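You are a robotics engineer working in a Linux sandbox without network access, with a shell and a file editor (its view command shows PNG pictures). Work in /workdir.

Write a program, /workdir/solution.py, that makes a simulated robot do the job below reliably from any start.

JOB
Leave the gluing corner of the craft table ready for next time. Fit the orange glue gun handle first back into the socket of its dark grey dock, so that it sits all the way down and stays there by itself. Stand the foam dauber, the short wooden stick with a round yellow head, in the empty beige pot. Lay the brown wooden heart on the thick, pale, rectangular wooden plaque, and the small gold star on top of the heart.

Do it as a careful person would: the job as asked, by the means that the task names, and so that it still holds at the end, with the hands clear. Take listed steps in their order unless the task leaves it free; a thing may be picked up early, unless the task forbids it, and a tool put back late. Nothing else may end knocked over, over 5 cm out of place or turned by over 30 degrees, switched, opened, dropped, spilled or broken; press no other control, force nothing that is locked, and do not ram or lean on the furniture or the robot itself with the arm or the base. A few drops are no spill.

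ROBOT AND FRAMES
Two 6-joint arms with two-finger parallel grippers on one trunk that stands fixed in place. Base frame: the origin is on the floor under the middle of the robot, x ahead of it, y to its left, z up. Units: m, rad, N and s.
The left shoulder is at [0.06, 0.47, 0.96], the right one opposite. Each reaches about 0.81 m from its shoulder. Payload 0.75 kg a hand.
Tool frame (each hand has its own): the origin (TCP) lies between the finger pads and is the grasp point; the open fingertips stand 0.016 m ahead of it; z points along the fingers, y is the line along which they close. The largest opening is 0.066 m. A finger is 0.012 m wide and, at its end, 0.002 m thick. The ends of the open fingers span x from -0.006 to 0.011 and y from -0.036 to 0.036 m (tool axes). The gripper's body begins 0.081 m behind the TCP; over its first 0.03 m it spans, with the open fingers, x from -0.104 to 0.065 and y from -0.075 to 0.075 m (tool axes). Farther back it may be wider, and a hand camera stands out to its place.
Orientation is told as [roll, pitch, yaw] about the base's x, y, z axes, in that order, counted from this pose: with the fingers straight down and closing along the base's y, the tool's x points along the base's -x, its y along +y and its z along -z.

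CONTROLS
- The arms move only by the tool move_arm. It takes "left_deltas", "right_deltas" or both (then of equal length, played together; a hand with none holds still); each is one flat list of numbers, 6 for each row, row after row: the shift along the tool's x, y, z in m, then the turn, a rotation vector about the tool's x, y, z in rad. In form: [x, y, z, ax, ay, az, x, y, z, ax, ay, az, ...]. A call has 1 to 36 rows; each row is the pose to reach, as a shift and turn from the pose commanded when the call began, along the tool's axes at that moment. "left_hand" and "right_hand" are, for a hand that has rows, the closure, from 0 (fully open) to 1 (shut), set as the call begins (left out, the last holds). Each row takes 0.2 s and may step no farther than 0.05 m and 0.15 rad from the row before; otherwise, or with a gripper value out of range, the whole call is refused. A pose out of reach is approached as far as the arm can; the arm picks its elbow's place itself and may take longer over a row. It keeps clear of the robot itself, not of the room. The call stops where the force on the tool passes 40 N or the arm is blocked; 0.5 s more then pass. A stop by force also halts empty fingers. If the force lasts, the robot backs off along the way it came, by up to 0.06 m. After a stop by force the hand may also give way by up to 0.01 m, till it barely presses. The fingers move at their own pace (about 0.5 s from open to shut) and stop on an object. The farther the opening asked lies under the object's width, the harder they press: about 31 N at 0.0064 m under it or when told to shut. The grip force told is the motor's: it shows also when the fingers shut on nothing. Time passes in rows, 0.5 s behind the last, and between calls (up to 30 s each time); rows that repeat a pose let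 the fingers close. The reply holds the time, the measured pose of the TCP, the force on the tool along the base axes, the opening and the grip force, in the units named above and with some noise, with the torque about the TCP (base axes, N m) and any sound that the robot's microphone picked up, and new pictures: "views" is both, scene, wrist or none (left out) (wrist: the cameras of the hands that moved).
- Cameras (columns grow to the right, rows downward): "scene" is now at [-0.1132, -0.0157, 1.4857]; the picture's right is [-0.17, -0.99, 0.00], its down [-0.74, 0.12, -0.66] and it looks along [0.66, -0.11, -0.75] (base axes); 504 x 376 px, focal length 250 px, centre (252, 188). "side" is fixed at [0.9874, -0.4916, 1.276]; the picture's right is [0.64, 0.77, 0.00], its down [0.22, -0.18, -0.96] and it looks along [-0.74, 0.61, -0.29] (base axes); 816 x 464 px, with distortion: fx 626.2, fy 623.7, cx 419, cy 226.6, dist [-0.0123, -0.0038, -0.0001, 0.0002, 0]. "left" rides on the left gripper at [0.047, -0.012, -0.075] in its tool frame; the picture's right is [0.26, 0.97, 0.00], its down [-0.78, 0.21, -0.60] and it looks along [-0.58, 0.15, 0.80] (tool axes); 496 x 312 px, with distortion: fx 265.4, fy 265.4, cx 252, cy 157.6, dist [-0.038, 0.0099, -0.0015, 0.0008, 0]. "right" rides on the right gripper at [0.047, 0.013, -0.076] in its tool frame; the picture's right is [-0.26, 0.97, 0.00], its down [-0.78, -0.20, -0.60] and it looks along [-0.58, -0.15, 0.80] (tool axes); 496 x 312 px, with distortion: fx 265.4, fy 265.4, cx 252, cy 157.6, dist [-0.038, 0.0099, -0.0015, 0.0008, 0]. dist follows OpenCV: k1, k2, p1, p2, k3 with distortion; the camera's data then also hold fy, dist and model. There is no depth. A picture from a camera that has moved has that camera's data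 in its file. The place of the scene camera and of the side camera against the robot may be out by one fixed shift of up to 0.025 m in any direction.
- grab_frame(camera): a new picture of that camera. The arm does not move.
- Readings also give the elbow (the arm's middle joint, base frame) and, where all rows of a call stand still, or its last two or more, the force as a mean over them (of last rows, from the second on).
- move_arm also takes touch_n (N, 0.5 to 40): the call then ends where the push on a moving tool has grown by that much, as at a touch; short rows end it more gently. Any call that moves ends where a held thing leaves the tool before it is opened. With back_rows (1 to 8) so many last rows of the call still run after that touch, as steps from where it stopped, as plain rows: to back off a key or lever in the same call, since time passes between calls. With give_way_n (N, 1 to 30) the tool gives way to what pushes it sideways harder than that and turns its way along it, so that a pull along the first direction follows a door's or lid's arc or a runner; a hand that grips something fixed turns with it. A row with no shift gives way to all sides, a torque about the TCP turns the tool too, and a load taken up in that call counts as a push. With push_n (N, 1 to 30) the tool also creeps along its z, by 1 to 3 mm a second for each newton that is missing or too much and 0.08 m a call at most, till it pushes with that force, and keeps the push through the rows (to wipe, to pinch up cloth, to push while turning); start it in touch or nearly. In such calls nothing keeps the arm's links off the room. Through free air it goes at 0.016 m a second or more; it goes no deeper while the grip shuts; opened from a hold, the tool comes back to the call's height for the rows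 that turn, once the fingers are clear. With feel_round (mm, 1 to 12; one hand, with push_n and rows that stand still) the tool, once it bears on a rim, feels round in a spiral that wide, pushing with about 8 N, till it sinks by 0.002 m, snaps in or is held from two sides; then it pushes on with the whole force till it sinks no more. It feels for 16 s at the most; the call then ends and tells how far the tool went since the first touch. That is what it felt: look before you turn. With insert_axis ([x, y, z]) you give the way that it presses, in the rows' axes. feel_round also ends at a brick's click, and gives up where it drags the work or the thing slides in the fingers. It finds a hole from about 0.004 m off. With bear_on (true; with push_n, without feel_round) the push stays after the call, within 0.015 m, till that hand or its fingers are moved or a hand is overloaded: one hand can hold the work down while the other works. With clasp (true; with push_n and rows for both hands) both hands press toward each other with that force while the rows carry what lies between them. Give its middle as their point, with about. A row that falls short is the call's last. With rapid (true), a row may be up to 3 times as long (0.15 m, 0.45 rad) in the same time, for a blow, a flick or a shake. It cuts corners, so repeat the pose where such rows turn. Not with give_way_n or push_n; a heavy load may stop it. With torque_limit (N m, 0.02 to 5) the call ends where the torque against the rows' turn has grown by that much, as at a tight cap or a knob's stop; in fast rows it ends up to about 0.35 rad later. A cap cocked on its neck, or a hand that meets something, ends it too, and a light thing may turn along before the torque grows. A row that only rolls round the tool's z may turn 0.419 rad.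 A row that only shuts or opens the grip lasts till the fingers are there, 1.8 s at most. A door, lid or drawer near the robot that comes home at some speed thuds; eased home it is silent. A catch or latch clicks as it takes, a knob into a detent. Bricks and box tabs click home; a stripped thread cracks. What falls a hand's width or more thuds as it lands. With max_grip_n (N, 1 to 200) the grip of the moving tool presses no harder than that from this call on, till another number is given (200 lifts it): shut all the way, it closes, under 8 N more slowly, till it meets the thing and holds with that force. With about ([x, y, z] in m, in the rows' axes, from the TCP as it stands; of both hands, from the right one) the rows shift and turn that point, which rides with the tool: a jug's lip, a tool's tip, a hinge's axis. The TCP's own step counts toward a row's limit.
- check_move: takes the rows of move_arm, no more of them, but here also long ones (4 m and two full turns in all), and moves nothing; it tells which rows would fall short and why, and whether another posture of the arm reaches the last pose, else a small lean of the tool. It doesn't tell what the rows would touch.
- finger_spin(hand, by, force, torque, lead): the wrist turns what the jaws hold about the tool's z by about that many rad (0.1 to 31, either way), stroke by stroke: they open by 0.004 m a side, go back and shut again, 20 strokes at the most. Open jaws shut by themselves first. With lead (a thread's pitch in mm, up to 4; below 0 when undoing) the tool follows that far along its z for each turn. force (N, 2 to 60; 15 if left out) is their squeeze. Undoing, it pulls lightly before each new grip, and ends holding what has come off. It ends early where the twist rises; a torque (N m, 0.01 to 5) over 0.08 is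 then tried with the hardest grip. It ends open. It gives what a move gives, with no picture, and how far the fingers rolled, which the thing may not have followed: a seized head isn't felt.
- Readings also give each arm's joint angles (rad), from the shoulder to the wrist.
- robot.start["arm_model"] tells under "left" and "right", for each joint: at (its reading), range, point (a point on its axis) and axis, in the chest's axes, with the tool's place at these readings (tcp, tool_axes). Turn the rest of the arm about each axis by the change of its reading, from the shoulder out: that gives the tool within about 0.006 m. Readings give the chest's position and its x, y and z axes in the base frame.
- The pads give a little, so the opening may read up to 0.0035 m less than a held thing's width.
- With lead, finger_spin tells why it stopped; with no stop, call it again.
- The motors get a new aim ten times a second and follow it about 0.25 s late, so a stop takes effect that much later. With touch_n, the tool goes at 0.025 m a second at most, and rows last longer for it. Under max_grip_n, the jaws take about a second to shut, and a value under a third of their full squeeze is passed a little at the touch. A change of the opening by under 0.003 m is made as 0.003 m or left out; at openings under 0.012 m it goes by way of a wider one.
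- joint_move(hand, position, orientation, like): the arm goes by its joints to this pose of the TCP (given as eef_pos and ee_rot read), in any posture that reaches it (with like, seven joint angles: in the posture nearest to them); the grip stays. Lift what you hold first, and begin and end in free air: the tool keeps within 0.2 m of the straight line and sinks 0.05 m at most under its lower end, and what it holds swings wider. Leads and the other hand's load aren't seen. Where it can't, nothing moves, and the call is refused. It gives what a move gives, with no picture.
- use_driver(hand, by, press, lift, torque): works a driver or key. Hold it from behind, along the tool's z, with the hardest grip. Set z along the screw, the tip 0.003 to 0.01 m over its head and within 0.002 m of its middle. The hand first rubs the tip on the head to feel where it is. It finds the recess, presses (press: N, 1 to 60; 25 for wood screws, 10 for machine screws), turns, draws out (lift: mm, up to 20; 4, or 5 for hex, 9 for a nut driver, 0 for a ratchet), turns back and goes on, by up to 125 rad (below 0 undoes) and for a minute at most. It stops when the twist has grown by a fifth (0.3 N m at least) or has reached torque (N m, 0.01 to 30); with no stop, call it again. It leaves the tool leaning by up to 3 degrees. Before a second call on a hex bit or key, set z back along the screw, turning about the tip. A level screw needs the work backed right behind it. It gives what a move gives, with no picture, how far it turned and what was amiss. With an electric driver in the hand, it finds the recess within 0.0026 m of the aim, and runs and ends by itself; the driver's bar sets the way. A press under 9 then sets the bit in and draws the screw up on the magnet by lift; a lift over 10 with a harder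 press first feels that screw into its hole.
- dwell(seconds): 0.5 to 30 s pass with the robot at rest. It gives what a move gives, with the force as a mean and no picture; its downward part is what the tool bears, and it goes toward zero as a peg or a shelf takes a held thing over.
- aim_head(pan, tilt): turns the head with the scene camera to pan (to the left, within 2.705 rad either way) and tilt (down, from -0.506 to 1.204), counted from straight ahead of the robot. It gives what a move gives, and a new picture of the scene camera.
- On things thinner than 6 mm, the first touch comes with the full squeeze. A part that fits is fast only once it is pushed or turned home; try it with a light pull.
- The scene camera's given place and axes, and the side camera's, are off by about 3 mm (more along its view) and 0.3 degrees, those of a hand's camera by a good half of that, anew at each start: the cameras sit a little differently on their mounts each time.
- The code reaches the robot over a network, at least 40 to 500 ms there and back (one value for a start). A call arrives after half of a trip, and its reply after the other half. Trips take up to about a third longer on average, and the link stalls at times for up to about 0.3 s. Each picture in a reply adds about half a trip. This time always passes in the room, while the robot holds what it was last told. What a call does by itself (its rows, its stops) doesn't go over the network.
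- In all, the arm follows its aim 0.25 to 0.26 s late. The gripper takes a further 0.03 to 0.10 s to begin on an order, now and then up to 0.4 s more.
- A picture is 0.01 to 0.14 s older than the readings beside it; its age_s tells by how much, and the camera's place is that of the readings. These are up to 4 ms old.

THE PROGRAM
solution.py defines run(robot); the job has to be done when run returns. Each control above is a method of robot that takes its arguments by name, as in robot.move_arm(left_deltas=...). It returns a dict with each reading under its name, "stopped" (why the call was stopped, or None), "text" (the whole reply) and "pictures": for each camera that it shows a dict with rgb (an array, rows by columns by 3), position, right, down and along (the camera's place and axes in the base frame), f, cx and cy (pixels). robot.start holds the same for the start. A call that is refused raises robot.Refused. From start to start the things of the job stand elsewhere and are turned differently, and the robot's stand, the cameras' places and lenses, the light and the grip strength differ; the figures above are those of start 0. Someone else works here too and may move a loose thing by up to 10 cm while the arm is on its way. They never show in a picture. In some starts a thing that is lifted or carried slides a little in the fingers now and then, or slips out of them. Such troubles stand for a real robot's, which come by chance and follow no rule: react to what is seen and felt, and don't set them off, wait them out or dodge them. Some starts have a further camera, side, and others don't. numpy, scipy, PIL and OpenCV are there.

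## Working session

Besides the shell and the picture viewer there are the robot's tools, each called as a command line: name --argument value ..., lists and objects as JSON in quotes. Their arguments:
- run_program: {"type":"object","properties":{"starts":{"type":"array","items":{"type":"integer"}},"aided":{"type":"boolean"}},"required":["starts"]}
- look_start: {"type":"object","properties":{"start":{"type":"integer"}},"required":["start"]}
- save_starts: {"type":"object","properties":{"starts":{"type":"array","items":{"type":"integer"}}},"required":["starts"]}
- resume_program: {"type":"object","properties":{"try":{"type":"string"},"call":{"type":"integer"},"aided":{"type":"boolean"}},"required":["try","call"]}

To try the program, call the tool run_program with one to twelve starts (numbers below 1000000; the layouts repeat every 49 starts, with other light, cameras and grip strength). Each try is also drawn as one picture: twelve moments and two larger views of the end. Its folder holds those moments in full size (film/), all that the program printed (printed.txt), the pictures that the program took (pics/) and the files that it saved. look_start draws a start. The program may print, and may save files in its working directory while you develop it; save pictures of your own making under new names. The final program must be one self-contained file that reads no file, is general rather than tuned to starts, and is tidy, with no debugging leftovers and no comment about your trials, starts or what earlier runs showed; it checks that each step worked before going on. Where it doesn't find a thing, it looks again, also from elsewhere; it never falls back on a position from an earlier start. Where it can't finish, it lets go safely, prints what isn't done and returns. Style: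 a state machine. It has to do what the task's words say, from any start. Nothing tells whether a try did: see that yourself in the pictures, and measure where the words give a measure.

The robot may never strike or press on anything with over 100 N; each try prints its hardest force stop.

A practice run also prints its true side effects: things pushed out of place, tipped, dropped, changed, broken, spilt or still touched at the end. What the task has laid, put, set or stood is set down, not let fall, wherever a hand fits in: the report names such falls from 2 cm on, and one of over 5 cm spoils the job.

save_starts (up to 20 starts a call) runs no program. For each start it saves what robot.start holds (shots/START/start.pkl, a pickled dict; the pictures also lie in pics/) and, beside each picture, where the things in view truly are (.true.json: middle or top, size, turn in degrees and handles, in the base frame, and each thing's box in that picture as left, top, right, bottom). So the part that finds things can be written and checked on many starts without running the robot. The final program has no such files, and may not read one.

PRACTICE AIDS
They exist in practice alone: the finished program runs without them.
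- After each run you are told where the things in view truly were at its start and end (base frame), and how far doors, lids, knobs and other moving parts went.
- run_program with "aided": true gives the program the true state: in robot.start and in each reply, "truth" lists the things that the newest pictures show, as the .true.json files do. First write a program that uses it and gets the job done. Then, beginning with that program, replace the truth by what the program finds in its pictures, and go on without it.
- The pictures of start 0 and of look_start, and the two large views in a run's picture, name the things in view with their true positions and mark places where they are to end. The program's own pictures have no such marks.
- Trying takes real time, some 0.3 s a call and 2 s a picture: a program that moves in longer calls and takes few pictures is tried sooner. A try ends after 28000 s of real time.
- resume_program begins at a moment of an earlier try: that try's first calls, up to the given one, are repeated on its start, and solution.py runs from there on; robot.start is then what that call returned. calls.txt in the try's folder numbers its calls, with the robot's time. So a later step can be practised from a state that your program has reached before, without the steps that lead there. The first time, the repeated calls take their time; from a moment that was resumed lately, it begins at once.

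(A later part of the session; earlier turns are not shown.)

```bash
cd /workdir; ls; ls dev; wc -l src/*; ls -d runs/* 2>/dev/null | tail -5; cat /tmp/dauber.txt | tail -40
```

```text
dev
pics
runs
shots
solution.py
src
start0
adopt.py
base_exp.py
build.sh
col.py
col2.py
crop.py
diag.py
diag2.py
draw.py
dry.py
e30.py
e31.py
e32.py
ed.py
err0.py
err1.py
exp1.py
exp2.py
fake.py
falls.pkl
falls.py
fing.py
fing2.py
fit0.py
flatscore.py
fm.pkl
fr.py
fr0.py
fr1.py
fr2.py
fr3.py
fr4.py
g.pkl
gt.py
hand0.py
hold.py
hr.py
hr2.py
ih.py
kin.py
lag5.py
lag6.py
lag7.py
lg.sh
lib.py
lying.py
mont.py
moved.py
mv.py
picks.py
plan0.py
plan1.py
plan2.py
plan3.py
plan4.py
plan5.py
plan6.py
plan7.py
regress.py
rehold.py
rel.py
rep.py
rt.py
sag.py
sceneT.pkl
st1.py
st2.py
summ.py
t1.py
top.py
tr.py
up1.py
up2.py
vis0.py
vis1.py
vis2.py
watchdog.py
why.py
wrap.py
x_drop.py
x_drop2.py
x_flat.py
x_gun.py
x_heart.py
x_res.py
   215 src/p1_geometry.py
   337 src/p2_shapes.py
   220 src/p3_pictures.py
   506 src/p4_world.py
   462 src/p5_planning.py
   149 src/p6_motion.py
   498 src/p7_job.py
  2387 total
runs/028_start84
runs/028_start85
runs/028_start86
runs/028_start87
runs/028_start88
1 r_r L [449.  75.] z [-0.55 -0.83] pot [430. 190.] 19s
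2 l [338. 119.] z [-0.13  0.98] pot [389. 129.] 7s
3 r [552. -30.] z [-0.99  0.  ] pot [503.  76.] 4s
4 l [410. 179.] z [-0.91 -0.39] pot [329. 206.] 6s
5 l_l [353. 124.] z [ 0.92 -0.38] pot [338. 164.] 20s
6 l [354.  64.] z [-0.41  0.9 ] pot [394. 160.] 24s
7 l_r L [399.  89.] z [ 0.4  -0.91] pot [384. 183.] 40s
8 l [322.  58.] z [0.44 0.89] pot [436.  78.] 9s
9 pl_l [433.  27.] z [0.22 0.97] pot [364. 178.] 37s
10 ppl [371. 111.] z [0.88 0.46] pot [344. 185.] 52s
11 r L [365. 136.] z [-0.17 -0.98] pot [389. 179.] 16s
12 x [518.   2.] z [0.56 0.82] pot [530.  91.] 8s
13 r L [512.  31.] z [-0.23 -0.97] pot [513.  77.] 6s
14 l [417. 169.] z [-0.62 -0.77] pot [337. 159.] 12s
15 l [318. 161.] z [0.91 0.39] pot [383. 148.] 17s
16 r [446. -54.] z [-0.99 -0.08] pot [367. 129.] 11s
17 l L [361. 211.] z [0.71 0.69] pot [396. 174.] 14s
18 pl_r L [326. 195.] z [0.99 0.05] pot [391. 264.] 60s
19 l_r L [378.  88.] z [ 0.73 -0.67] pot [405. 191.] 27s
20 pr [410. 147.] z [ 0.16 -0.98] pot [340. 119.] 24s
21 l_l [349. 105.] z [ 0.54 -0.83] pot [371. 161.] 26s
22 pppppp [498.  64.] z [-0.41  0.9 ] pot [390. 176.] 84s
23 l L [405. 134.] z [0.22 0.97] pot [338. 166.] 19s
24 r L [366. 132.] z [ 0.04 -0.99] pot [400. 180.] 13s
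25 l_l [372. 153.] z [0.99 0.08] pot [348. 235.] 25s
26 x [510.  97.] z [-0.59  0.79] pot [435. 121.] 11s
27 l_l [416. 175.] z [-0.11 -0.99] pot [372. 230.] 24s
28 l [400.  67.] z [-0.52  0.85] pot [433. 130.] 7s
29 l_l [367. 143.] z [ 0.61 -0.78] pot [416. 230.] 22s
30 r [428.  42.] z [ 0.29 -0.95] pot [392. 119.] 7s
31 ppl [412. 117.] z [-0.94  0.31] pot [372. 176.] 36s
32 l [397.  78.] z [-0.74  0.66] pot [418. 137.] 7s
33 l [346. 139.] z [0.92 0.38] pot [364. 216.] 7s
34 l_r L [359. 137.] z [ 0.73 -0.68] pot [347. 189.] 25s
35 pppppp [472. -31.] z [-0.51  0.85] pot [385. 125.] 68s
36 r L [508.  99.] z [-0.37 -0.92] pot [547.  39.] 5s
37 l [437.  82.] z [-0.99  0.  ] pot [385. 181.] 8s
38 pl_r L [374. 193.] z [ 0.52 -0.85] pot [462. 180.] 31s
39 l_l [400. 146.] z [0.41 0.9 ] pot [338. 157.] 20s
{'l': 11, 'r_r L': 1, 'r': 3, 'l_l': 6, 'l_r L': 3, 'pl_l': 1, 'ppl': 2, 'r L': 4, 'x': 2, 'l L': 2, 'pl_r L': 2, 'pr': 1, 'pppppp': 2}
```

```bash
cd /workdir; cat src/p7_job.py
```

```text
# ---------------------------------------------------------------------------------- the job

State = enum.Enum('State', 'SURVEY PLAN SEARCH PUSH REACH GRIP DRAG CARRY HAND_OVER LOWER RELEASE '
                           'RECOVER SET_ASIDE INSPECT FINISH')
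MOST_TRANSITIONS, MOST_PICKS, MOST_SEARCHES, MOST_LOWERINGS, MOST_HANDOVERS, MOST_INSPECTIONS = 300, 14, 4, 4, 4, 3


class Job:
    """The state machine. Each state is a method that returns the next one."""

    def __init__(self, robot):
        self.world = World(robot.start)
        self.driver = Driver(robot, self.world)
        self.step = self.leg = self.next_leg = self.shove = self.seat = self.origin = self.steady_width = None
        self.fallen, self.given_up, self.views, self.watched_from = set(), set(), {}, []
        self.shunned = {step.thing: [] for step in STEPS}
        self.count = Counter()

    def run(self, state=State.SURVEY):
        for _ in range(MOST_TRANSITIONS):
            if state is State.FINISH:
                break
            state = self.attempt(getattr(self, state.name.lower())) or State.RECOVER
        self.finish()

    @staticmethod
    def attempt(action, *arguments):
        """The result of an action, or None if it meets with a setback or can't be worked out from what is known."""
        try:
            return action(*arguments)
        except (Setback, LookupError, ValueError) as setback:
            print(f'{action.__name__}: {setback}')
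            return None

    # Looking.

    def look(self, camera, wanted):
        """Takes a picture; returns the things that it bears out, and those that have moved or are gone.

        A flat thing shows too faintly to be called gone unless it is looked for.
        """
        world, before = self.world, self.world.things()
        view = self.views[camera] = self.driver.picture(camera)
        seen = world.see(view, wanted, self.fallen)
        changed = {name for name in world.known - seen - set(world.holder)
                   if (world.is_gone(view, name, 0.25) if name in wanted
                       else SHAPES[name].height > 0.03 and world.is_gone(view, name))}
        for name in seen - set(world.holder):
            if name not in before or norm(world.thing(name)[:3, 3] - before[name][:3, 3]) > 0.025:
                changed.add(name)
            elif camera != 'scene' and world.evidence(view, name).is_plain(name):
                world.confirmed.add(name)
        world.confirmed -= changed
        return seen, changed

    def free_hands(self, target):
        """The empty hands, the nearer first."""
        return sorted(set(SIDES) - set(self.world.holder.values()), key=lambda side: norm(SHOULDER[side] - target))

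    def aim_hand(self, side, target, distance, elevation, avoid=()):
        """Points a hand's camera at a point; returns whether it found a way to."""
        for tool in itertools.islice(viewpoints(self.world, side, target, distance, elevation, avoid), 3):
            goal = joint_angles(side, tool)
            if find_route(Clutter(self.world, side), self.world.joints(side), goal, OPEN):
                self.driver.travel(side, goal, **{f'{side}_hand': 0.0})
                return True
        return False

    def look_at(self, target, wanted, distance=0.27, avoid=()):
        """Looks at a point with whichever free hand can; returns what look does, and the direction of view."""
        for side in self.free_hands(target):
            if OTHER[side] not in self.world.holder.values():
                self.driver.park(OTHER[side])
            if self.aim_hand(side, target, distance, 55, avoid):
                return *self.look(side, wanted), unit(target - self.world.tool(side)[:3, 3])
        return set(), set(), Z

    def watchers(self, target):
        """The cameras that watch a held thing: the other hand's, aimed from a new side, or the head's; and its own."""
        side = self.leg.side
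        if not self.aim_hand(OTHER[side], target, 0.27 if self.step.rim else 0.23, 35, self.watched_from):
            return ['scene', side]
        self.watched_from.append(unit(target - self.world.tool(OTHER[side])[:3, 3]))
        return [OTHER[side], side]

    def may_have_slid(self):
        """Whether the hold has not been seen to be steady, or the fingers tell that it has changed since."""
        return self.steady_width is None or abs(self.world.opening[self.leg.side] - self.steady_width) > 0.0004

    def watch(self, cameras, wanted):
        """Looks at the held thing with these cameras; returns whether they bear out how it is held."""
        world, name = self.world, self.step.thing
        before = world.in_hand(name)
        world.may_slide(name, 2.0 if self.may_have_slid() else 0.6)
        for camera in cameras:
            self.look(camera, wanted)
        borne_out = world.check_hold([self.views[camera] for camera in cameras], name)
        turned = norm(difference(world.in_hand(name), before)[3:]) > 10 * DEG
        self.steady_width = None if turned else world.opening[self.leg.side]
        return borne_out

    def watch_from_aside(self):
        name = self.step.thing
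        return self.watch(self.watchers(apply(self.world.thing(name), SHAPES[name].middle)), {name})

    def confirm(self, name):
        """Checks a thing from close by, from up to three directions; forgets it if it isn't there."""
        world, tried, misses = self.world, [], 0
        while name in world.known - world.confirmed and len(tried) < 3 and misses < 2:
            target = apply(world.thing(name), SHAPES[name].middle)
            seen, changed, direction = self.look_at(target, {name}, 0.19 + SHAPES[name].extent, tried)
            tried.append(direction)
            misses += name in changed - seen
        if name not in world.confirmed:
            world.known.discard(name)
        return name in world.confirmed

    def missing(self):
        """The things whose places aren't sure, and that are still worth seeking."""
        needed = {'dock', *(name for step in self.open_steps()[:1] for name in (step.thing, step.support))}
        return [name for name in SHAPES if not self.world.is_sure(name)
                and self.count['searches', name] < (MOST_SEARCHES if name in needed else 1)]

    def overview(self):
        """Looks with the head, the free hands out of its way."""
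        for side in self.free_hands(Z):
            self.driver.park(side)
        return self.look('scene', set(SHAPES) - set(self.world.holder))

    # Judging.

    def is_done(self, step):
        world = self.world
        if not {step.thing, step.support} <= world.known or step.thing in world.holder:
            return False
        on_support = inv(world.thing(step.support)) @ world.thing(step.thing)
        off = on_support[:3, 3] - step.seat
        return (norm(off[:2]) < step.play and abs(off[2]) < 0.005 and on_support[2, 2] > math.cos(12 * DEG)
                and (step.thing != 'gun' or on_support[0, 0] > 0.9))

    def open_steps(self):
        return [step for step in STEPS if not self.is_done(step) and step.thing not in self.given_up]

    def goal(self):
        """Where the held thing is to end, by the latest that is known of its support."""
        return self.seat if self.leg.relay else self.world.thing(self.step.support) @ self.seat

    def backed_off_freely(self, side, tool, opening, most):
        """The tool pose backed off as far as the arm and the things around allow, up to the most."""
        clutter = Clutter(self.world, side)
        for distance in np.arange(most, 0.03, -0.015):
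            pose = backed_off(tool, distance)
            if np.isfinite(strain(side, pose, 0.03)) and clutter.gap_at(pose, opening) > 0.012:
                return pose
        return backed_off(tool, 0.04)

    # The states.

    def survey(self):
        for side in SIDES:
            self.driver.park(side)
        self.driver.call('aim_head', pan=0.0, tilt=0.85)
        self.overview()
        for side in SIDES:
            target = np.r_[np.mean(WORK_AREA, 0), TABLE] + 0.15 * SHOULDER[side] * Y - 0.04 * X
            if self.aim_hand(side, target, 0.34, 60):
                self.look(side, set(SHAPES))
            self.driver.park(side)
        return State.PLAN

    def plan(self):
        if self.missing():
            return State.SEARCH
        if not self.open_steps():
            return State.INSPECT
        step = self.step = self.open_steps()[0]
        self.count['picks', step.thing] += 1
        if ({step.thing, step.support} <= self.world.known and step.support not in self.given_up
                and self.count['picks', step.thing] <= MOST_PICKS):
            planner = CarryPlanner(self.world, step, self.shunned[step.thing])
            askew = SHAPES[step.thing].is_flat and self.world.thing(step.thing)[2, 2] < math.cos(8 * DEG)
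            self.shove = planner.plan_push() if askew else None
            self.leg = None if self.shove else planner.plan()
            if self.leg:
                return State.REACH
            self.shove = self.shove or planner.plan_push()
            if self.shove:
                return State.PUSH
        self.given_up.add(step.thing)
        return State.PLAN

    def search(self):
        """Finds a missing thing: where it was last, with the head, then all over the table's corner."""
        world, name = self.world, self.missing()[0]
        last = world.thing(name)[:3, 3] if name in world.base else np.r_[np.mean(WORK_AREA, 0), TABLE]
        if not self.confirm(name):
            self.count['searches', name] += 1
            self.overview()
            places = sorted(world.table_points(0.13, 0.0), key=lambda place: norm(place - last))
            for target in [last, *places[:10]]:
                if self.confirm(name):
                    break
                self.look_at(target, {name}, avoid=[-Z] * (self.count['searches', name] % 2 == 0))
                self.fallen |= {name} & set(GRASPS)
        if self.confirm(name):
            self.count['searches', name] = 0
        return State.CARRY if world.holder else State.PLAN

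    def push(self):
        """Shifts a thing that leans on another, or that can't be grasped where it is."""
        world, name, (side, start, stroke) = self.world, self.step.thing, self.shove
        planned = world.thing(name)
        tool = planned @ start
        self.driver.park(OTHER[side])
        far = self.backed_off_freely(side, tool, OPEN, 0.12)
        self.driver.travel(side, joint_angles(side, far), **{f'{side}_hand': 0.0})
        self.look(side, {name})
        self.driver.set_fingers(side, 0.0)
        self.driver.arrive(side, backed_off(tool, 0.035), GENTLE, 0.004, 0.005)
        _, changed = self.look(side, {name})
        moved = difference(world.thing(name), planned)[:3]
        if not changed and norm(moved) < 0.01:
            tool = shift(moved) @ tool
            self.driver.arrive(side, tool, SLOW, 0.003, 0.0015)
            self.driver.slide(side, shift(stroke) @ tool, SLOW, learn=False)
            world.put(name, shift(PUSH * unit(stroke)) @ world.thing(name), TUMBLED)
            world.confirmed.discard(name)
            self.fallen.add(name)
        self.driver.slide(side, self.backed_off_freely(side, world.tool(side), 0.0, 0.1), GENTLE)
        return State.PLAN

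    def reach(self):
        self.driver.park(OTHER[self.leg.side])
        return State.GRIP if self.close_in(self.leg) else State.PLAN

    def close_in(self, leg):
        """Brings the open fingers round the thing by stages; draws back and says no if it has been moved meanwhile."""
        world, name, side, grasp = self.world, self.step.thing, leg.side, leg.grasp
        planned, entry = world.thing(name), entry_pose(name, IDENTITY, grasp)
        far = self.backed_off_freely(side, planned @ entry, OPEN, 0.15)
        self.driver.travel(side, joint_angles(side, far), **{f'{side}_hand': 0.0})
        stages = [(backed_off(planned @ entry, 0.065), GENTLE, 0.008, 0.005),
                  (backed_off(planned @ entry, 0.028), GENTLE, 0.003, 0.005),
                  (backed_off(planned @ entry, 0.009), SLOW, 0.002, 0.005)]
        stages += [(planned @ entry, SLOW, 0.003, 0.0022)] * (name == 'heart')
        for stage, (pose, *care) in enumerate(stages):
            seen, changed = self.look(side, {name})
            moved = difference(world.thing(name), planned)
            lost = stage > 1 and name not in seen
            if changed or lost or norm(moved[:3]) > 0.012 or norm(moved[3:]) > 12 * DEG:
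                if lost:
                    world.confirmed.discard(name)
                    self.shunned[name].append((side, grasp))
                self.driver.slide(side, far, GENTLE)
                return False
            self.driver.arrive(side, world.thing(name) @ inv(planned) @ pose, *care,
                               **{f'{side}_hand': float(1 - GRASPS[name].opening / OPEN)})
        target = world.thing(name) @ grasp
        if name == 'star':
            self.driver.slide(side, shift(-0.001 * Z) @ target, SLOW, learn=False)
        elif norm(self.driver.arrive(side, target, SLOW, 0.003, 0.0022)) > 0.006:
            raise Setback(f'the fingers are held up on their way round the {name}')
        return True

    def grip(self):
        self.origin = self.world.thing(self.step.thing)
        self.take(self.leg)
        self.count['handovers'] = 0
        if self.leg.dragged:
            return State.DRAG
        if self.origin[2, 2] > 0.9:
            self.steady_width = self.world.opening[self.leg.side]
        self.lift()
        return State.CARRY

    def take(self, leg):
        """Shuts the fingers on the thing and checks the hold by their width."""
        world, name, side, grasps = self.world, self.step.thing, leg.side, GRASPS[self.step.thing]
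        thing = world.thing(name)
        self.driver.set_fingers(side, 0.0, grasps.force)
        if name == 'star' and 0.001 < world.opening[side] < 0.007:
            self.topple(side)
        if not grasps.widths[0] < world.opening[side] < grasps.widths[1]:
            self.shunned[name].append((side, leg.grasp))
            self.fallen.add(name)
            raise Setback(f'the fingers have shut to {world.opening[side]:.3f} m, which does not fit the {name}')
        in_hand = inv(world.tool(side)) @ thing
        world.hold(name, side, shift(-(in_hand @ leg.grasp)[1, 3] * Y) @ in_hand)
        self.fallen.discard(name)
        self.leg, self.count['lowerings'], self.watched_from, self.steady_width = leg, 0, [], None

    def topple(self, side):
        """Tips over a flat thing that stands on its edge between the fingers."""
        self.driver.set_fingers(side, 0.016)
        self.driver.slide(side, shift(0.014 * Z) @ self.world.tool(side), SLOW)
        self.driver.slide(side, self.world.tool(side) @ shift(0.016 * Y), SLOW)

    def lift(self):
        """Raises the held thing straight up, clear of its support's rim if it is near that."""
        world, side, step = self.world, self.leg.side, self.step
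        thing, support = world.thing(step.thing), world.thing(step.support)
        near = norm(thing[:2, 3] - support[:2, 3]) < 0.035
        top = support[2, 3] + step.seat[2] + step.rim + HOVER if near else TABLE + 0.035
        rise = max(top - apply(thing, SHAPES[step.thing].solids.corners)[:, 2].min(), 0.005)
        self.driver.slide(side, shift(rise * Z) @ world.tool(side), 0.6 * GENTLE)

    def steady(self):
        """While a held thing may have sagged in the fingers, looks at it and lifts it clear anew."""
        for _ in range(3):
            if self.may_have_slid():
                self.watch_from_aside()
                self.lift()

    def drag(self):
        """Draws the held thing over the table to its stop, or as far as it comes."""
        world, name = self.world, self.step.thing
        self.attempt(self.driver.slide, self.leg.side, self.leg.stop @ inv(world.in_hand(name)), SLOW)
        self.seat = world.thing(name)
        return State.RELEASE

    def carry(self):
        """Takes the held thing to just over its place, or else to where the other hand can take over."""
        world, step, side = self.world, self.step, self.leg.side
        if self.missing():
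            return State.SEARCH
        self.count['lowerings'] += 1
        if self.count['lowerings'] > 2 * MOST_LOWERINGS:
            return State.SET_ASIDE
        if SHAPES[step.thing].is_flat:
            self.watch([side], {step.thing})
        else:
            self.steady()
        self.driver.park(OTHER[side])
        planner = CarryPlanner(world, step, self.shunned[step.thing])
        grasp = inv(world.in_hand(step.thing))
        goal = planner.end_of(self.leg, grasp)
        if goal is None and step.thing == 'gun' and self.count['handovers'] < MOST_HANDOVERS:
            self.count['handovers'] += 1
            meeting, self.next_leg = planner.handover(side, grasp)
            if self.next_leg:
                self.driver.travel(side, joint_angles(side, meeting @ grasp))
                return State.HAND_OVER
        if goal is None or step.support not in world.known or self.count['lowerings'] > MOST_LOWERINGS:
            self.shunned[step.thing].append(self.leg[:2])
            goal = planner.best_stop(side, grasp, self.origin)
            self.leg = self.leg._replace(stop=goal)
        self.seat = goal if self.leg.relay else inv(planner.support) @ goal
        rise = 0.04 if self.leg.relay else step.rim + HOVER
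        self.driver.travel(side, joint_angles(side, shift(rise * Z) @ goal @ grasp))
        return State.LOWER

    def hand_over(self):
        """Passes the held thing to the other hand, unless it has turned in the fingers on its way."""
        giver = self.leg.side
        if self.watch_from_aside() and not self.may_have_slid() and self.close_in(self.next_leg):
            self.take(self.next_leg)
            self.let_go(giver)
        return State.CARRY

    def lower(self):
        """Sets the held thing down by stages, watched by its own hand and by the other, or else by the head."""
        world, step, side = self.world, self.step, self.leg.side
        name, planned, rim = step.thing, self.goal(), 0.0 if self.leg.relay else step.rim
        wanted = {name} if self.leg.relay else {name, step.support}
        target, tight = apply(planned, min(SHAPES[name].height, 0.08) / 2 * Z) + rim * Z, rim and name == 'gun'
        tolerance = 0.006 if self.leg.relay else 0.0015 if tight else 0.003
        for stage, (height, leeway) in enumerate(((0.016, 2.5), (0.008, 1.5), (0.003, 1 if rim else 1.5))):
            if stage == 0 or stage == 1 and tight:
                cameras = self.watchers(target)
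            if not self.watch(cameras, wanted) and self.count['lowerings'] < 3:
                raise Setback(f'the pictures do not show how the {name} is held')
            if wanted.intersection(self.missing()) or norm(self.goal()[:3, 3] - planned[:3, 3]) > 0.015:
                self.lift()
                return State.CARRY
            self.hold_over(rim + height + 0.002 * (rim > 0), leeway * tolerance)
        if rim:
            self.driver.slide(side, self.tool_over(rim - 0.012), SLOW, learn=False)
            if world.thing(name)[2, 3] > self.goal()[2, 3] + rim - 0.005:
                raise Setback(f'the {name} has caught on the rim')
        if rim > 0.03:
            self.hold_over(0.012, 0.003, 0.6 * GENTLE)
        for depth in (0.002, 0.005):
            self.driver.slide(side, self.tool_over(-depth), SLOW, learn=False)
            if world.thing(name)[2, 3] < self.goal()[2, 3] + 0.0015:
                break
        if world.thing(name)[2, 3] > self.goal()[2, 3] + 0.007:
            raise Setback(f'the {name} does not go all the way down')
        return State.RELEASE

    def tool_over(self, height):
        """The tool's pose that has the held thing at this height over its goal."""
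        return shift(height * Z) @ self.goal() @ inv(self.world.in_hand(self.step.thing))

    def hold_over(self, height, tolerance, pace=SLOW):
        origin = self.world.in_hand(self.step.thing)[:3, 3]
        self.driver.arrive(self.leg.side, self.tool_over(height), pace, tolerance, 0.004, origin)

    def release(self):
        """Opens the fingers, draws back and looks at the result."""
        world, name, side = self.world, self.step.thing, self.leg.side
        held, goal = world.thing(name), self.goal()
        yaw = difference(held, goal)[5]
        world.put(name, nudge(goal, np.r_[held[:2, 3] - goal[:2, 3], 0, 0, 0, yaw]), SET_DOWN)
        world.confirmed.discard(name)
        if goal[2, 2] < 0.9:
            self.fallen.add(name)
        self.let_go(side)
        if norm(world.q[OTHER[side]] - PARKED) > 0.2:
            self.look(OTHER[side], {name})
        self.look(side, {name})
        self.confirm(name)
        return State.PLAN

    def let_go(self, side):
        """Opens the fingers and takes them off the thing the way they came."""
        world, name = self.world, self.step.thing
        self.driver.set_fingers(side, GRASPS[name].release)
        tool = entry_pose(name, world.thing(name), world.tool(side))
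        if name == 'heart':
            self.driver.slide(side, shift(0.004 * Z) @ tool, SLOW)
        self.driver.slide(side, backed_off(tool, 0.035), 0.6 * GENTLE)
        self.driver.slide(side, self.backed_off_freely(side, tool, OPEN, 0.13), GENTLE, **{f'{side}_hand': 0.0})

    def recover(self):
        """Gets the working hand free again: with its thing, if it still has it."""
        world = self.world
        self.count['recoveries'] += 1
        if self.count['recoveries'] > 30:
            return State.FINISH
        for name, side in list(world.holder.items()):
            if world.opening[side] < GRASPS[name].widths[0]:
                world.put(name, shift(np.r_[world.thing(name)[:2, 3], TABLE]), NEWLY_FOUND)
                world.known.discard(name)
                self.fallen.add(name)
        for side in self.free_hands(Z):
            self.draw_back(side)
        if world.holder:
            self.lift()
            return State.CARRY
        world.confirmed -= {self.step.thing} if self.step else set()
        return State.PLAN if world.overview else State.SURVEY

    def set_aside(self):
        """Gives up a carry: lets go of the thing on a free place, or else straight below."""
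        world = self.world
        for name, side in list(world.holder.items()):
            if self.attempt(self.put_back, name, side) is None:
                self.attempt(self.put_down, side)
            world.put(name, world.thing(name), TUMBLED)
            world.confirmed.discard(name)
            self.fallen.add(name)
            self.attempt(self.driver.set_fingers, side, GRASPS[name].release)
        for side in SIDES:
            self.attempt(self.draw_back, side)
        return State.PLAN

    def put_back(self, name, side):
        """Lowers a held thing onto a free place on the table; returns its pose there."""
        world = self.world
        goal = CarryPlanner(world, self.step).best_stop(side, inv(world.in_hand(name)), self.origin)
        tool = goal @ inv(world.in_hand(name))
        self.lift()
        self.driver.park(OTHER[side])
        self.driver.travel(side, joint_angles(side, shift(0.04 * Z) @ tool))
        self.driver.arrive(side, tool, SLOW, 0.005, 0.003)
        return goal

    def put_down(self, side):
        """Lowers a held thing straight down onto whatever lies under it."""
        clutter, tool, opening = Clutter(self.world, side), self.world.tool(side), self.world.opening[side]
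        poses = (shift(-drop * Z) @ tool for drop in np.arange(0, tool[2, 3] - TABLE, 0.003))
        self.driver.slide(side, next((T for T in poses if clutter.gap_at(T, opening, 0.0) < 0.001), tool), SLOW)

    def draw_back(self, side):
        """Opens an empty hand and takes it away from the things and from the other hand."""
        tool = self.world.tool(side)
        if tool[2, 3] < TABLE + 0.2 or Clutter(self.world, side).gap_at(tool, self.world.opening[side]) < 0.03:
            self.driver.set_fingers(side, GRASPS[self.step.thing].release if self.step else OPEN)
            self.driver.slide(side, self.backed_off_freely(side, tool, OPEN, 0.1), 0.6 * GENTLE)

    def inspect(self):
        """With the hands clear, checks that what was done still holds."""
        self.count['inspections'] += 1
        self.overview()
        again = (self.open_steps() or self.missing()) and self.count['inspections'] < MOST_INSPECTIONS
        return State.PLAN if again else State.FINISH

    def finish(self):
        """Leaves the hands empty and clear, and says what isn't done."""
        self.set_aside()
        for side in SIDES:
            self.attempt(self.driver.park, side)
        undone = [step.words for step in STEPS if not self.is_done(step)]
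        print('Not done: ' + '; '.join(undone) + '.' if undone else 'The gluing corner is ready.')


def run(robot):
    Job(robot).run()
```

```bash
cd /workdir; cat dev/lg.sh; cat dev/build.sh; for s in 81 86 88; do echo "=== $s"; grep -v "^ *call\|move_arm\|grab_frame" runs/028_start$s/log.txt | cut -c1-170 | head -50; done
```

```text
#!/bin/bash
# lg.sh RUN from to [keep-regex]
awk -v a=$2 -v b=$3 '{n=$1+0; if (n>0) cur=n; if (cur>=a && cur<=b) print}' /workdir/runs/$1*/log.txt | python -c "
import sys,re
keep='${4:-^$}'
for l in sys.stdin:
    l=re.sub(r' \|([a-z]{3})(\??)[^|\n]*?(?= \||$)',lambda m:m.group(0) if re.search(keep,m.group(1)) else '',l.rstrip())
    print(re.sub(r' +',' ',l)[:200])"
#!/bin/bash
cd /workdir; cat src/p[1-9]*.py > solution.py
if [ "$1" != final ]; then cat dev/wrap.py >> solution.py; [ -n "$1" ] && cat "$1" >> solution.py; fi
python -c "import ast;ast.parse(open('solution.py').read())" && wc -l solution.py
=== 81
drop plan ('gun', 2, 15)
SURVEY (0s) 
    1 t4 l to [ 302.6  474.1 1195.9] err [-2.   4.1  0.1] 1.2deg F [10 -2  7] w 65.9
    2 t6 r to [ 301.8 -468.5 1196.9] err [-2.8  1.5  1.1] 0.5deg F [ 2 -1 -8] w 65.9
    4 SEE scene 22.6s |DOC 92 88 87 new [625.9 109.6 860. ] |GUN 99 79 87 new [576.9 -52.6 860. ] |HEA 99 91 99 new [417.4 -12.9 860. ] |POT 99 78 99 new [423.8 146.  860
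    5 t21 l to [ 375.5  159.  1078.3] err [2.4 0.7 0.9] 0.7deg F [-8  8 -3] w 65.9
    6 SEE left 1.4s |DOC 83 79 86 d4.3,0.1 |GUN 99 84 97 d2.9,1.2 |HEA 66 95 99 d2.4,0.3 |POT 99 78 99 d4.4,0.4 |DAU 16 58 59 d3.9,6.8 |PLA? 0 0 0 d2.5,0.0 |STA 99 67 96 
    7 t26 l to [ 300.2  473.  1194.8] err [-4.4  3.1 -1. ] 0.7deg F [11 -1 10] w 65.9
    8 t30 r to [ 374.  -156.9 1067.9] err [ 0.6  1.9 -9.3] 1.6deg F [-14 -14  -8] w 65.9
    9 SEE right 0.2s |DOC 78 77 99 d5.7,0.1 |GUN 99 80 96 d5.9,0.1 |HEA 90 86 99 d5.6,0.5 |POT? 0 0 0 d5.3,0.2 |DAU 17 98 99 d5.0,0.5 |PLA 68 81 99 d5.8,0.1 |STA 99 87 80
   10 t35 r to [ 297.7 -467.6 1201.5] err [-6.9  2.5  5.7] 1.5deg F [12  0 11] w 65.9
PLAN (61s) 
SEARCH (61s) 
   11 t40 l to [ 285.3  190.4 1051.9] err [-1.6  1.8 -1.5] 0.5deg F [-6 10 -3] w 65.9
   12 SEE left 0.4s |doc 16 91 81 d0.6,0.1 |hea 99 92 99 d0.6,0.3 |pot 66 75 99 d0.7,0.5 |DAU 99 70 90 d1.1,1.0 |pla 52 62 99 d0.5,0.0 |sta 99 69 97 d0.5,0.1
PLAN (72s) 
  leg gun right  relay to [440.  45. 860.] z-axis [0. 0. 1.] tilt 54 at [ -9.6   1.5 121.9] roll -24 q [0.5, 0.64, 1.15, 0.89, 0.79, -1.75]
REACH (76s) gun
   13 t48 l to [ 304.   472.9 1199.4] err [-0.6  2.9  3.6] 1.2deg F [ 9 -1  5] w 65.9
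   14 t53 r to [ 516.4 -139.2 1107.5] err [ 1.1 -3.2  2.6] 0.7deg F [-17  -9  -7] w 65.9
   15 SEE right 0.1s |GUN? 14 67 59 d0.2,0.0 |pot 78 56 87 d0.3,0.4 |dau 69 68 99 d0.3,0.4
   16 t56 r to [ 546.8  -99.7 1034. ] err [ 0.7 -1.7 -1.2] 0.4deg F [-17  -9  -2] w 65.9
   17 SEE right 0.2s |doc 30 77 84 d0.4,0.1 |GUN 40 72 99 d0.6,0.0 |pot 29 48 78 d0.2,0.4
   18 t60 r to [ 559.5  -81.8 1003.5] err [ 0.5  0.2 -1.4] 0.5deg F [-18 -10   0] w 65.9
   19 SEE right 0.1s |doc 36 80 93 d0.4,0.1 |GUN 33 75 70 d0.4,0.0 |pot 22 44 94 d0.3,0.1
   20 t63 r to [566.  -73.5 990.4] err [0.3 0.3 1. ] 0.1deg F [-16  -9   0] w 65.9
   21 t64 r to [568.8 -69.7 981.7] err [-0.1  0.2 -0.3] 0.1deg F [-20 -12  -1] w 65.9
GRIP (102s) gun
   22 fingers right -> 37.2 force 33.5 ([0.574, -0.052, 0.929], -180.0, 3)
   23 t69 r to [ 567.5  -66.9 1010.4] err [-1.5  1.2 -7. ] 1.1deg F [  1   0 -12] w 37.2
CARRY (109s) gun
   24 t72 r to [ 439.7   37.2 1024.4] err [-0.6  0.1  1.4] 0.3deg F [17 14 -4] w 37.2
LOWER (114s) gun
   25 t77 l to [ 306.6   79.5 1018.7] err [-1.4 -2.1  1.9] 0.3deg F [0 3 5] w 65.9
   26 SEE left 0.6s |doc 73 67 87 d0.3,0.0 |GUN 76 85 98 d6.5,2.7 |hea 99 93 99 d0.3,0.1 |pot 58 64 99 d0.5,0.3 |dau 69 90 99 d0.5,0.9 |pla 21 61 99 d0.5,0.1 |sta 99 84 9
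   27 SEE right 0.4s |GUN 33 80 99 d0.7,0.3 |pot 24 62 59 d0.4,0.0 |dau 60 48 99 d0.4,0.2
   27 HOLD 0.83 -> 0.83 d0.0,0.0 0.1s ERR [0.3 0.5 0.5] yaw -0 tilt [-2.7 -0.6] 3
   28 t82 r to [ 442.1   33.1 1000.6] err [ 1.9 -1.7  1.6] 0.5deg F [1 3 4] w 37.2
   29 SEE left 0.4s |doc 34 72 60 d0.1,0.1 |GUN 76 79 89 d0.9,0.3 |hea 99 93 94 d0.1,0.1 |pot 59 67 99 d0.1,0.5 |dau 69 86 99 d0.2,0.0 |pla 21 57 99 d0.0,0.0 |sta 99 82 9
   30 SEE right 0.4s |GUN 32 81 99 d0.2,0.2 |pot? 16 42 59 d0.1,0.0 |dau 62 54 99 d0.1,0.1
   30 HOLD 0.70 -> 0.70 d0.0,0.0 6.4s ERR [0.4 0.1 0.7] yaw 0 tilt [-0.4 -0.2] 0
   31 t89 r to [440.5  35.3 990.1] err [ 0.4  0.2 -0.6] 0.1deg F [5 2 5] w 37.2
   32 SEE left 0.5s |doc 20 59 58 d0.1,0.0 |GUN 76 77 97 d0.8,0.4 |hea 99 94 95 d0.1,0.0 |pot 58 64 99 d0.0,0.4 |dau 69 89 99 d0.1,0.1 |pla 21 60 99 d0.1,0.0 |sta 99 83 9
   33 SEE right 0.2s |GUN 34 87 80 d0.3,0.3 |dau 67 56 99 d0.1,0.1
   33 HOLD 0.66 -> 0.66 d0.0,0.0 4.3s ERR [0.2 0.3 0.7] yaw 0 tilt [0.1 0.1] 0
   34 t94 r to [439.5  35.6 985.1] err [-0.5  0.2 -0.6] 0.2deg F [9 7 1] w 37.2
   35 t97 r to [440.2  36.5 983.2] err [0.3 1.1 2.4] 0.6deg F [6 5 7] w 37.2
RELEASE (163s) gun
   36 fingers right -> 65.9 force 0.0 ([0.438, 0.052, 0.928], -166.0, 0)
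   37 t101 r to [ 432.8   19.8 1011.4] err [ 0.1  1.5 -0.4] 0.4deg F [17 15 -1] w 65.9
=== 86
drop plan ('gun', 2, 15)
SURVEY (0s) 
    1 t4 l to [ 300.8  473.7 1198.4] err [-3.8  3.7  2.6] 1.1deg F [12 -1 10] w 65.9
    2 t7 r to [ 301.5 -471.7 1195.5] err [-3.1 -1.7 -0.3] 1.2deg F [14  1 12] w 65.9
    4 SEE scene 23.8s |DOC 96 81 89 new [613.7 100.5 860. ] |GUN 99 80 92 new [563.4 -60.4 860. ] |HEA 99 93 96 new [ 477.2 -102.   860. ] |POT 99 75 99 new [380.7 183.9 
    5 t20 l to [ 374.3  158.6 1077.6] err [ 1.4 -0.3  0.1] 0.4deg F [-14  12  -8] w 65.9
    6 SEE left 5.5s |DOC 84 81 86 d2.4,0.1 |GUN 99 82 99 d4.1,5.0 |HEA 81 87 99 d1.5,0.7 |POT 99 71 99 d4.6,7.5 |DAU 99 55 95 d3.1,4.7 |PLA 27 67 99 d1.8,1.3 |STA? 44 22 
    7 t26 l to [ 300.2  474.2 1195.2] err [-4.4  4.3 -0.5] 0.9deg F [11  2  9] w 65.9
    8 t30 r to [ 373.  -159.7 1077.1] err [ 0.1 -1.  -0.7] 0.4deg F [-16 -14  -8] w 65.9
    9 SEE right 0.3s |DOC 74 84 89 d0.8,0.0 |GUN 99 80 96 d2.0,0.2 |HEA 99 90 99 d1.8,0.4 |POT? 0 0 0 d1.0,0.1 |DAU? 0 0 0 d1.0,0.2 |PLA 68 70 99 d1.3,1.0 |STA? 0 0 0 d0.
   10 t35 r to [ 302.1 -473.4 1198.5] err [-2.5 -3.5  2.8] 1.2deg F [13  2 11] w 65.9
PLAN (67s) 
SEARCH (67s) 
   11 t39 l to [ 330.8  256.3 1002. ] err [-2.3 -0.7  0. ] 0.8deg F [ 2 -1  5] w 65.9
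   12 SEE left 1.9s |doc 24 98 99 d0.4,0.0 |hea 80 75 99 d0.5,0.0 |pot 99 73 98 d0.4,2.4 |dau 78 64 49 d0.4,0.4 |pla 47 51 99 d0.5,0.1 |STA? 99 26 61 d0.4,0.0
   13 t44 l to [ 256.2  156.3 1002.2] err [ 1.3  0.5 -0.3] 0.8deg F [-6 12 -3] w 65.9
   14 SEE left 0.4s |doc 42 78 80 d0.2,0.1 |pot 99 61 99 d0.6,0.3 |dau 93 87 99 d0.4,0.5 |STA 99 50 91 d1.5,4.1
   15 t50 l to [ 378.5  151.1 1012.7] err [ 0.6 -0.1 -1.3] 0.5deg F [-12   8  -3] w 65.9
   16 SEE left 0.9s |pot 99 81 98 d0.5,0.1 |dau 79 61 99 d0.3,4.3 |STA? 61 30 11 d0.5,0.0
   17 t56 l to [ 300.   474.7 1198.9] err [-4.6  4.9  3.2] 0.9deg F [12  1 11] w 65.9
   18 SEE scene 1.0s |DOC 96 83 94 d0.1,0.0 |GUN 99 80 90 d0.1,0.1 |HEA 99 92 99 d0.2,0.0 |POT 99 73 99 d0.1,0.0 |DAU 99 90 99 d0.1,0.0 |PLA 99 67 99 d0.3,0.1 |STA 99 66 
   19 t62 l to [ 329.2  257.1 1002.3] err [-1.6  0.   0.3] 0.7deg F [-3  2  2] w 65.9
   20 SEE left 0.7s |doc 21 98 99 d0.2,0.0 |hea 81 78 99 d0.1,0.0 |pot 99 71 99 d0.2,0.7 |dau 76 60 58 d0.2,0.1 |pla 48 47 99 d0.0,0.0 |STA? 99 32 52 d0.2,0.0
   21 t66 l to [303.  147.3 976.6] err [ 1.3 -1.   1.8] 0.7deg F [ 4 -2  6] w 65.9
   22 SEE left 0.3s |doc 19 90 99 d0.2,0.1 |pot 99 68 99 d0.3,0.2 |dau 45 85 99 d0.2,0.1 |STA 99 38 86 d0.9,4.6
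   23 t71 l to [225.4 176.  989.2] err [-0.2 -0.2  2.7] 1.0deg F [  6 -15   2] w 65.9
   24 SEE left 0.3s |doc 87 77 69 d0.1,0.2 |gun? 13 97 59 d0.0,0.1 |hea 57 76 99 d0.1,0.0 |pot 99 63 99 d0.4,0.3 |dau 99 92 99 d0.4,0.1 |STA 99 45 90 d0.9,0.1
   25 t74 l to [ 215.4  176.6 1000.2] err [-1.4  0.7  1.1] 0.4deg F [ 1  0 -9] w 65.9
   26 SEE left 0.8s |doc 87 80 70 d0.1,0.1 |gun 15 98 99 d0.3,0.0 |hea 68 76 99 d0.2,0.0 |pot 99 63 99 d0.1,0.1 |dau 99 91 99 d0.1,0.1 |pla? 12 79 59 d0.2,0.0
   27 t77 l to [256.1 140.  996.5] err [ 1.1  0.6 -2.6] 0.7deg F [-7 14 -6] w 65.9
   28 SEE left 2.0s |doc 92 76 74 d0.3,0.1 |gun 22 97 99 d0.4,0.0 |hea 99 81 99 d0.3,0.1 |pot 63 52 99 d0.1,0.1 |dau 99 87 99 d0.2,0.1
   29 t81 l to [271.   66.7 997.8] err [ 0.6 -0.7 -1.3] 0.3deg F [-7 14 -4] w 65.9
   30 SEE left 2.3s |doc? 10 76 99 d0.2,0.0 |gun 52 92 99 d0.1,0.0 |hea 99 84 99 d0.2,0.0 |pot 39 66 99 d0.2,0.0 |dau 35 91 99 d0.2,0.0 |pla 61 61 97 d0.4,0.2 |STA 99 47 
   31 t88 l to [ 304.   470.9 1199.9] err [-0.6  1.   4.1] 1.1deg F [ 8 -1  2] w 65.9
   32 t92 r to [ 417.4 -234.4  999.9] err [-1.9  1.1 -2.9] 0.4deg F [-6 -4  2] w 65.9
   33 SEE right 2.8s |doc 32 86 98 d0.2,0.0 |gun 67 84 99 d0.3,0.1 |hea 87 78 99 d0.3,0.0 |pla 43 72 99 d0.1,0.1 |STA 99 85 87 d5.1,9.1
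PLAN (150s) 
  leg gun right  relay to [440. -30. 860.] z-axis [0. 0. 1.] tilt 46 at [  1.    1.4 121.8] roll -24 q [0.57, 0.64, 1.08, 0.55, 0.79, -1.42]
REACH (155s) gun
   34 t99 r to [ 506.7 -113.3 1112.4] err [0.5 0.5 2.4] 0.4deg F [-18 -10  -8] w 65.9
   35 SEE right 0.3s |doc 38 81 94 d0.2,0.0 |GUN 20 70 59 d0.2,0.1 |pot 22 60 40 d0.1,0.0 |dau 62 71 89 d0.2,0.1
   36 t103 r to [ 539.3  -84.4 1037.6] err [ 0.5 -0.9  0.1] 0.2deg F [-18 -11  -3] w 65.9
   37 SEE right 0.3s |doc 33 80 83 d0.2,0.1 |GUN 37 76 99 d0.4,0.0 |dau 33 47 99 d0.1,0.0
   38 t106 r to [ 552.1  -70.2 1006.2] err [-0.3  0.5  0.3] 0.3deg F [-19 -13  -4] w 65.9
   39 SEE right 0.2s |doc 28 77 90 d0.3,0.0 |GUN 40 64 99 d0.4,0.0
   40 t109 r to [561.8 -61.5 992. ] err [2.  1.9 2.3] 0.7deg F [0 0 4] w 65.9
   41 t111 r to [558.5 -63.8 986.4] err [-1.3 -0.2 -3.4] 0.8deg F [21 13 -1] w 65.9
   42 t113 r to [563.6 -60.6 980.8] err [ 0.3 -0.3 -1.3] 0.3deg F [-15 -10   0] w 65.9
GRIP (178s) gun
   43 fingers right -> 37.0 force 32.7 ([0.573, -0.051, 0.929], -179.0, 5)
=== 88
drop plan ('gun', 1, 7)
SURVEY (0s) 
    1 t4 l to [ 302.6  472.8 1196.7] err [-2.   2.8  0.9] 1.3deg F [12 -2 10] w 66.1
    2 t6 r to [ 301.3 -469.  1199.9] err [-3.3  1.   4.1] 0.8deg F [-1  0 -9] w 66.1
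    4 SEE scene 23.2s |DOC 99 81 96 new [632.3 103.2 860. ] |GUN 99 79 89 new [585.7 -59.5 860. ] |HEA 99 94 99 new [402.3  50.  860. ] |POT 99 73 99 new [349.5 161.9 860
    5 t21 l to [ 374.5  159.4 1076.9] err [ 0.9  1.3 -0.9] 0.7deg F [-14  12  -8] w 66.1
    6 SEE left 3.4s |DOC 82 78 86 d6.5,0.2 |GUN 99 73 91 d6.7,2.6 |HEA 99 93 99 d5.5,1.0 |POT 50 77 99 d7.2,4.1 |DAU 99 70 93 d17.4,2.4 |PLA 39 66 99 d3.2,1.0 |STA 99 66 
    7 t27 l to [ 300.6  473.1 1197.8] err [-4.   3.1  2. ] 1.0deg F [11 -1 10] w 66.1
    8 t31 r to [ 375.6 -157.  1069.3] err [ 2.4  1.6 -8. ] 1.2deg F [-14 -12  -8] w 66.1
    9 SEE right 0.7s |DOC 64 79 98 d5.4,0.2 |GUN 99 77 97 d6.4,0.2 |HEA? 0 0 0 d5.1,0.2 |POT? 16 42 99 d4.8,0.2 |DAU? 0 0 0 d4.8,0.3 |PLA 99 69 99 d5.0,0.9 |STA 99 84 74 
   10 t36 r to [ 296.4 -467.6 1201.3] err [-8.2  2.3  5.5] 1.0deg F [10  1 10] w 66.1
PLAN (67s) 
  leg gun right  relay to [465.  -5. 860.] z-axis [0. 0. 1.] tilt 54 at [ -9.6   1.5 121.9] roll -24 q [0.49, 0.65, 1.14, 0.9, 0.8, -1.75]
REACH (69s) gun
   11 t44 r to [ 517.9 -139.6 1106.4] err [ 0.3 -1.5  1.3] 0.5deg F [-14  -7  -4] w 66.1
   12 SEE right 0.2s |GUN? 14 88 59 d0.7,0.1 |pot 59 75 59 d0.8,0.7 |dau 76 60 99 d0.9,0.1
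   13 t48 r to [ 548.3 -101.3 1034. ] err [ 0.6 -1.4 -1.5] 0.3deg F [-17 -10  -1] w 66.1
   14 SEE right 0.1s |doc 29 80 87 d0.4,0.1 |GUN 37 73 99 d0.2,0.1 |pot? 10 56 59 d0.1,0.1 |dau 32 89 99 d0.0,0.1
   15 t51 r to [ 561.3  -84.  1004.5] err [ 0.4 -0.3 -0.8] 0.1deg F [-16 -10   0] w 66.1
   16 SEE right 0.1s |doc 36 83 94 d0.7,0.1 |GUN 28 91 72 d0.7,0.0 |dau? 14 92 59 d0.5,0.0
   17 t54 r to [567.6 -75.8 989.6] err [ 0.3 -0.2 -0.1] 0.2deg F [-17  -9   0] w 66.1
   18 t56 r to [570.6 -72.4 982.3] err [-0.  -0.8 -0.1] 0.3deg F [-18 -10  -1] w 66.1
GRIP (92s) gun
   19 fingers right -> 37.2 force 32.6 ([0.573, -0.052, 0.929], -179.0, 2)
  DROP
  truth ([0.667, 0.023, 0.88], -112.0, 88)
   23 t65 r to [ 569.3  -70.5 1022.1] err [-1.5  0.7  4.6] 0.4deg F [ 3  0 -8] w 0.0
PRINT GRIP: the gun has slipped out
RECOVER (104s) gun
   24 fingers right -> 66.1 force 0.1 ([0.667, 0.023, 0.88], -112.0, 88)
   25 t71 r to [ 530.5 -113.9 1100.8] err [-2.2  1.8 -2.7] 0.4deg F [21 10  3] w 66.1
PLAN (111s) gun
SEARCH (111s) gun
   26 t76 r to [ 299.  -467.4 1203.2] err [-5.6  2.6  7.4] 1.7deg F [12  1 10] w 66.1
   27 SEE scene 34.6s |DOC 98 81 98 d0.2,0.0 |GUN 99 72 89 new [611.   10.9 875. ] |HEA 99 93 99 d0.2,0.1 |POT 99 59 99 d0.3,0.0 |DAU 60 63 99 d0.2,0.6 |PLA 99 70 99 d0.3
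   28 t98 l to [ 566.6  106.4 1072.6] err [-0.1 -3.2 -0.7] 0.4deg F [-7  5  1] w 66.1
   29 SEE left 13.6s |doc 54 70 79 d0.9,0.0 |GUN 96 65 98 d10.8,3.8
PLAN (191s) gun
PLAN (213s) gun
INSPECT (213s) gun
   30 t123 l to [ 298.7  473.8 1197.4] err [-5.9  3.8  1.6] 0.9deg F [11 -1 10] w 66.1
   31 SEE scene 24.5s |DOC 98 81 99 d0.1,0.0 |GUN 99 72 88 d0.5,0.1 |HEA 99 94 99 d0.0,0.1 |POT 99 61 99 d0.2,0.0 |DAU 60 67 99 d0.2,0.3 |PLA 99 71 99 d0.3,0.1 |STA 99 83
FINISH (264s) gun
SET_ASIDE (264s) gun
PRINT Not done: the glue gun in its dock; the foam dauber in the pot; the heart on the plaque; the star on the heart.
END dock [621.4  99.9 859.6] yaw -180 tilt 0.2
END gun [601.4  10.3 880.5] yaw 94 tilt 88.8
END heart [392.   47.7 860.1] yaw -158 tilt 0.2
END pot [339.7 156.2 860.3] yaw 6 tilt 0.0
END dauber [408.2 178.8 859.8] yaw -3 tilt 0.1
```

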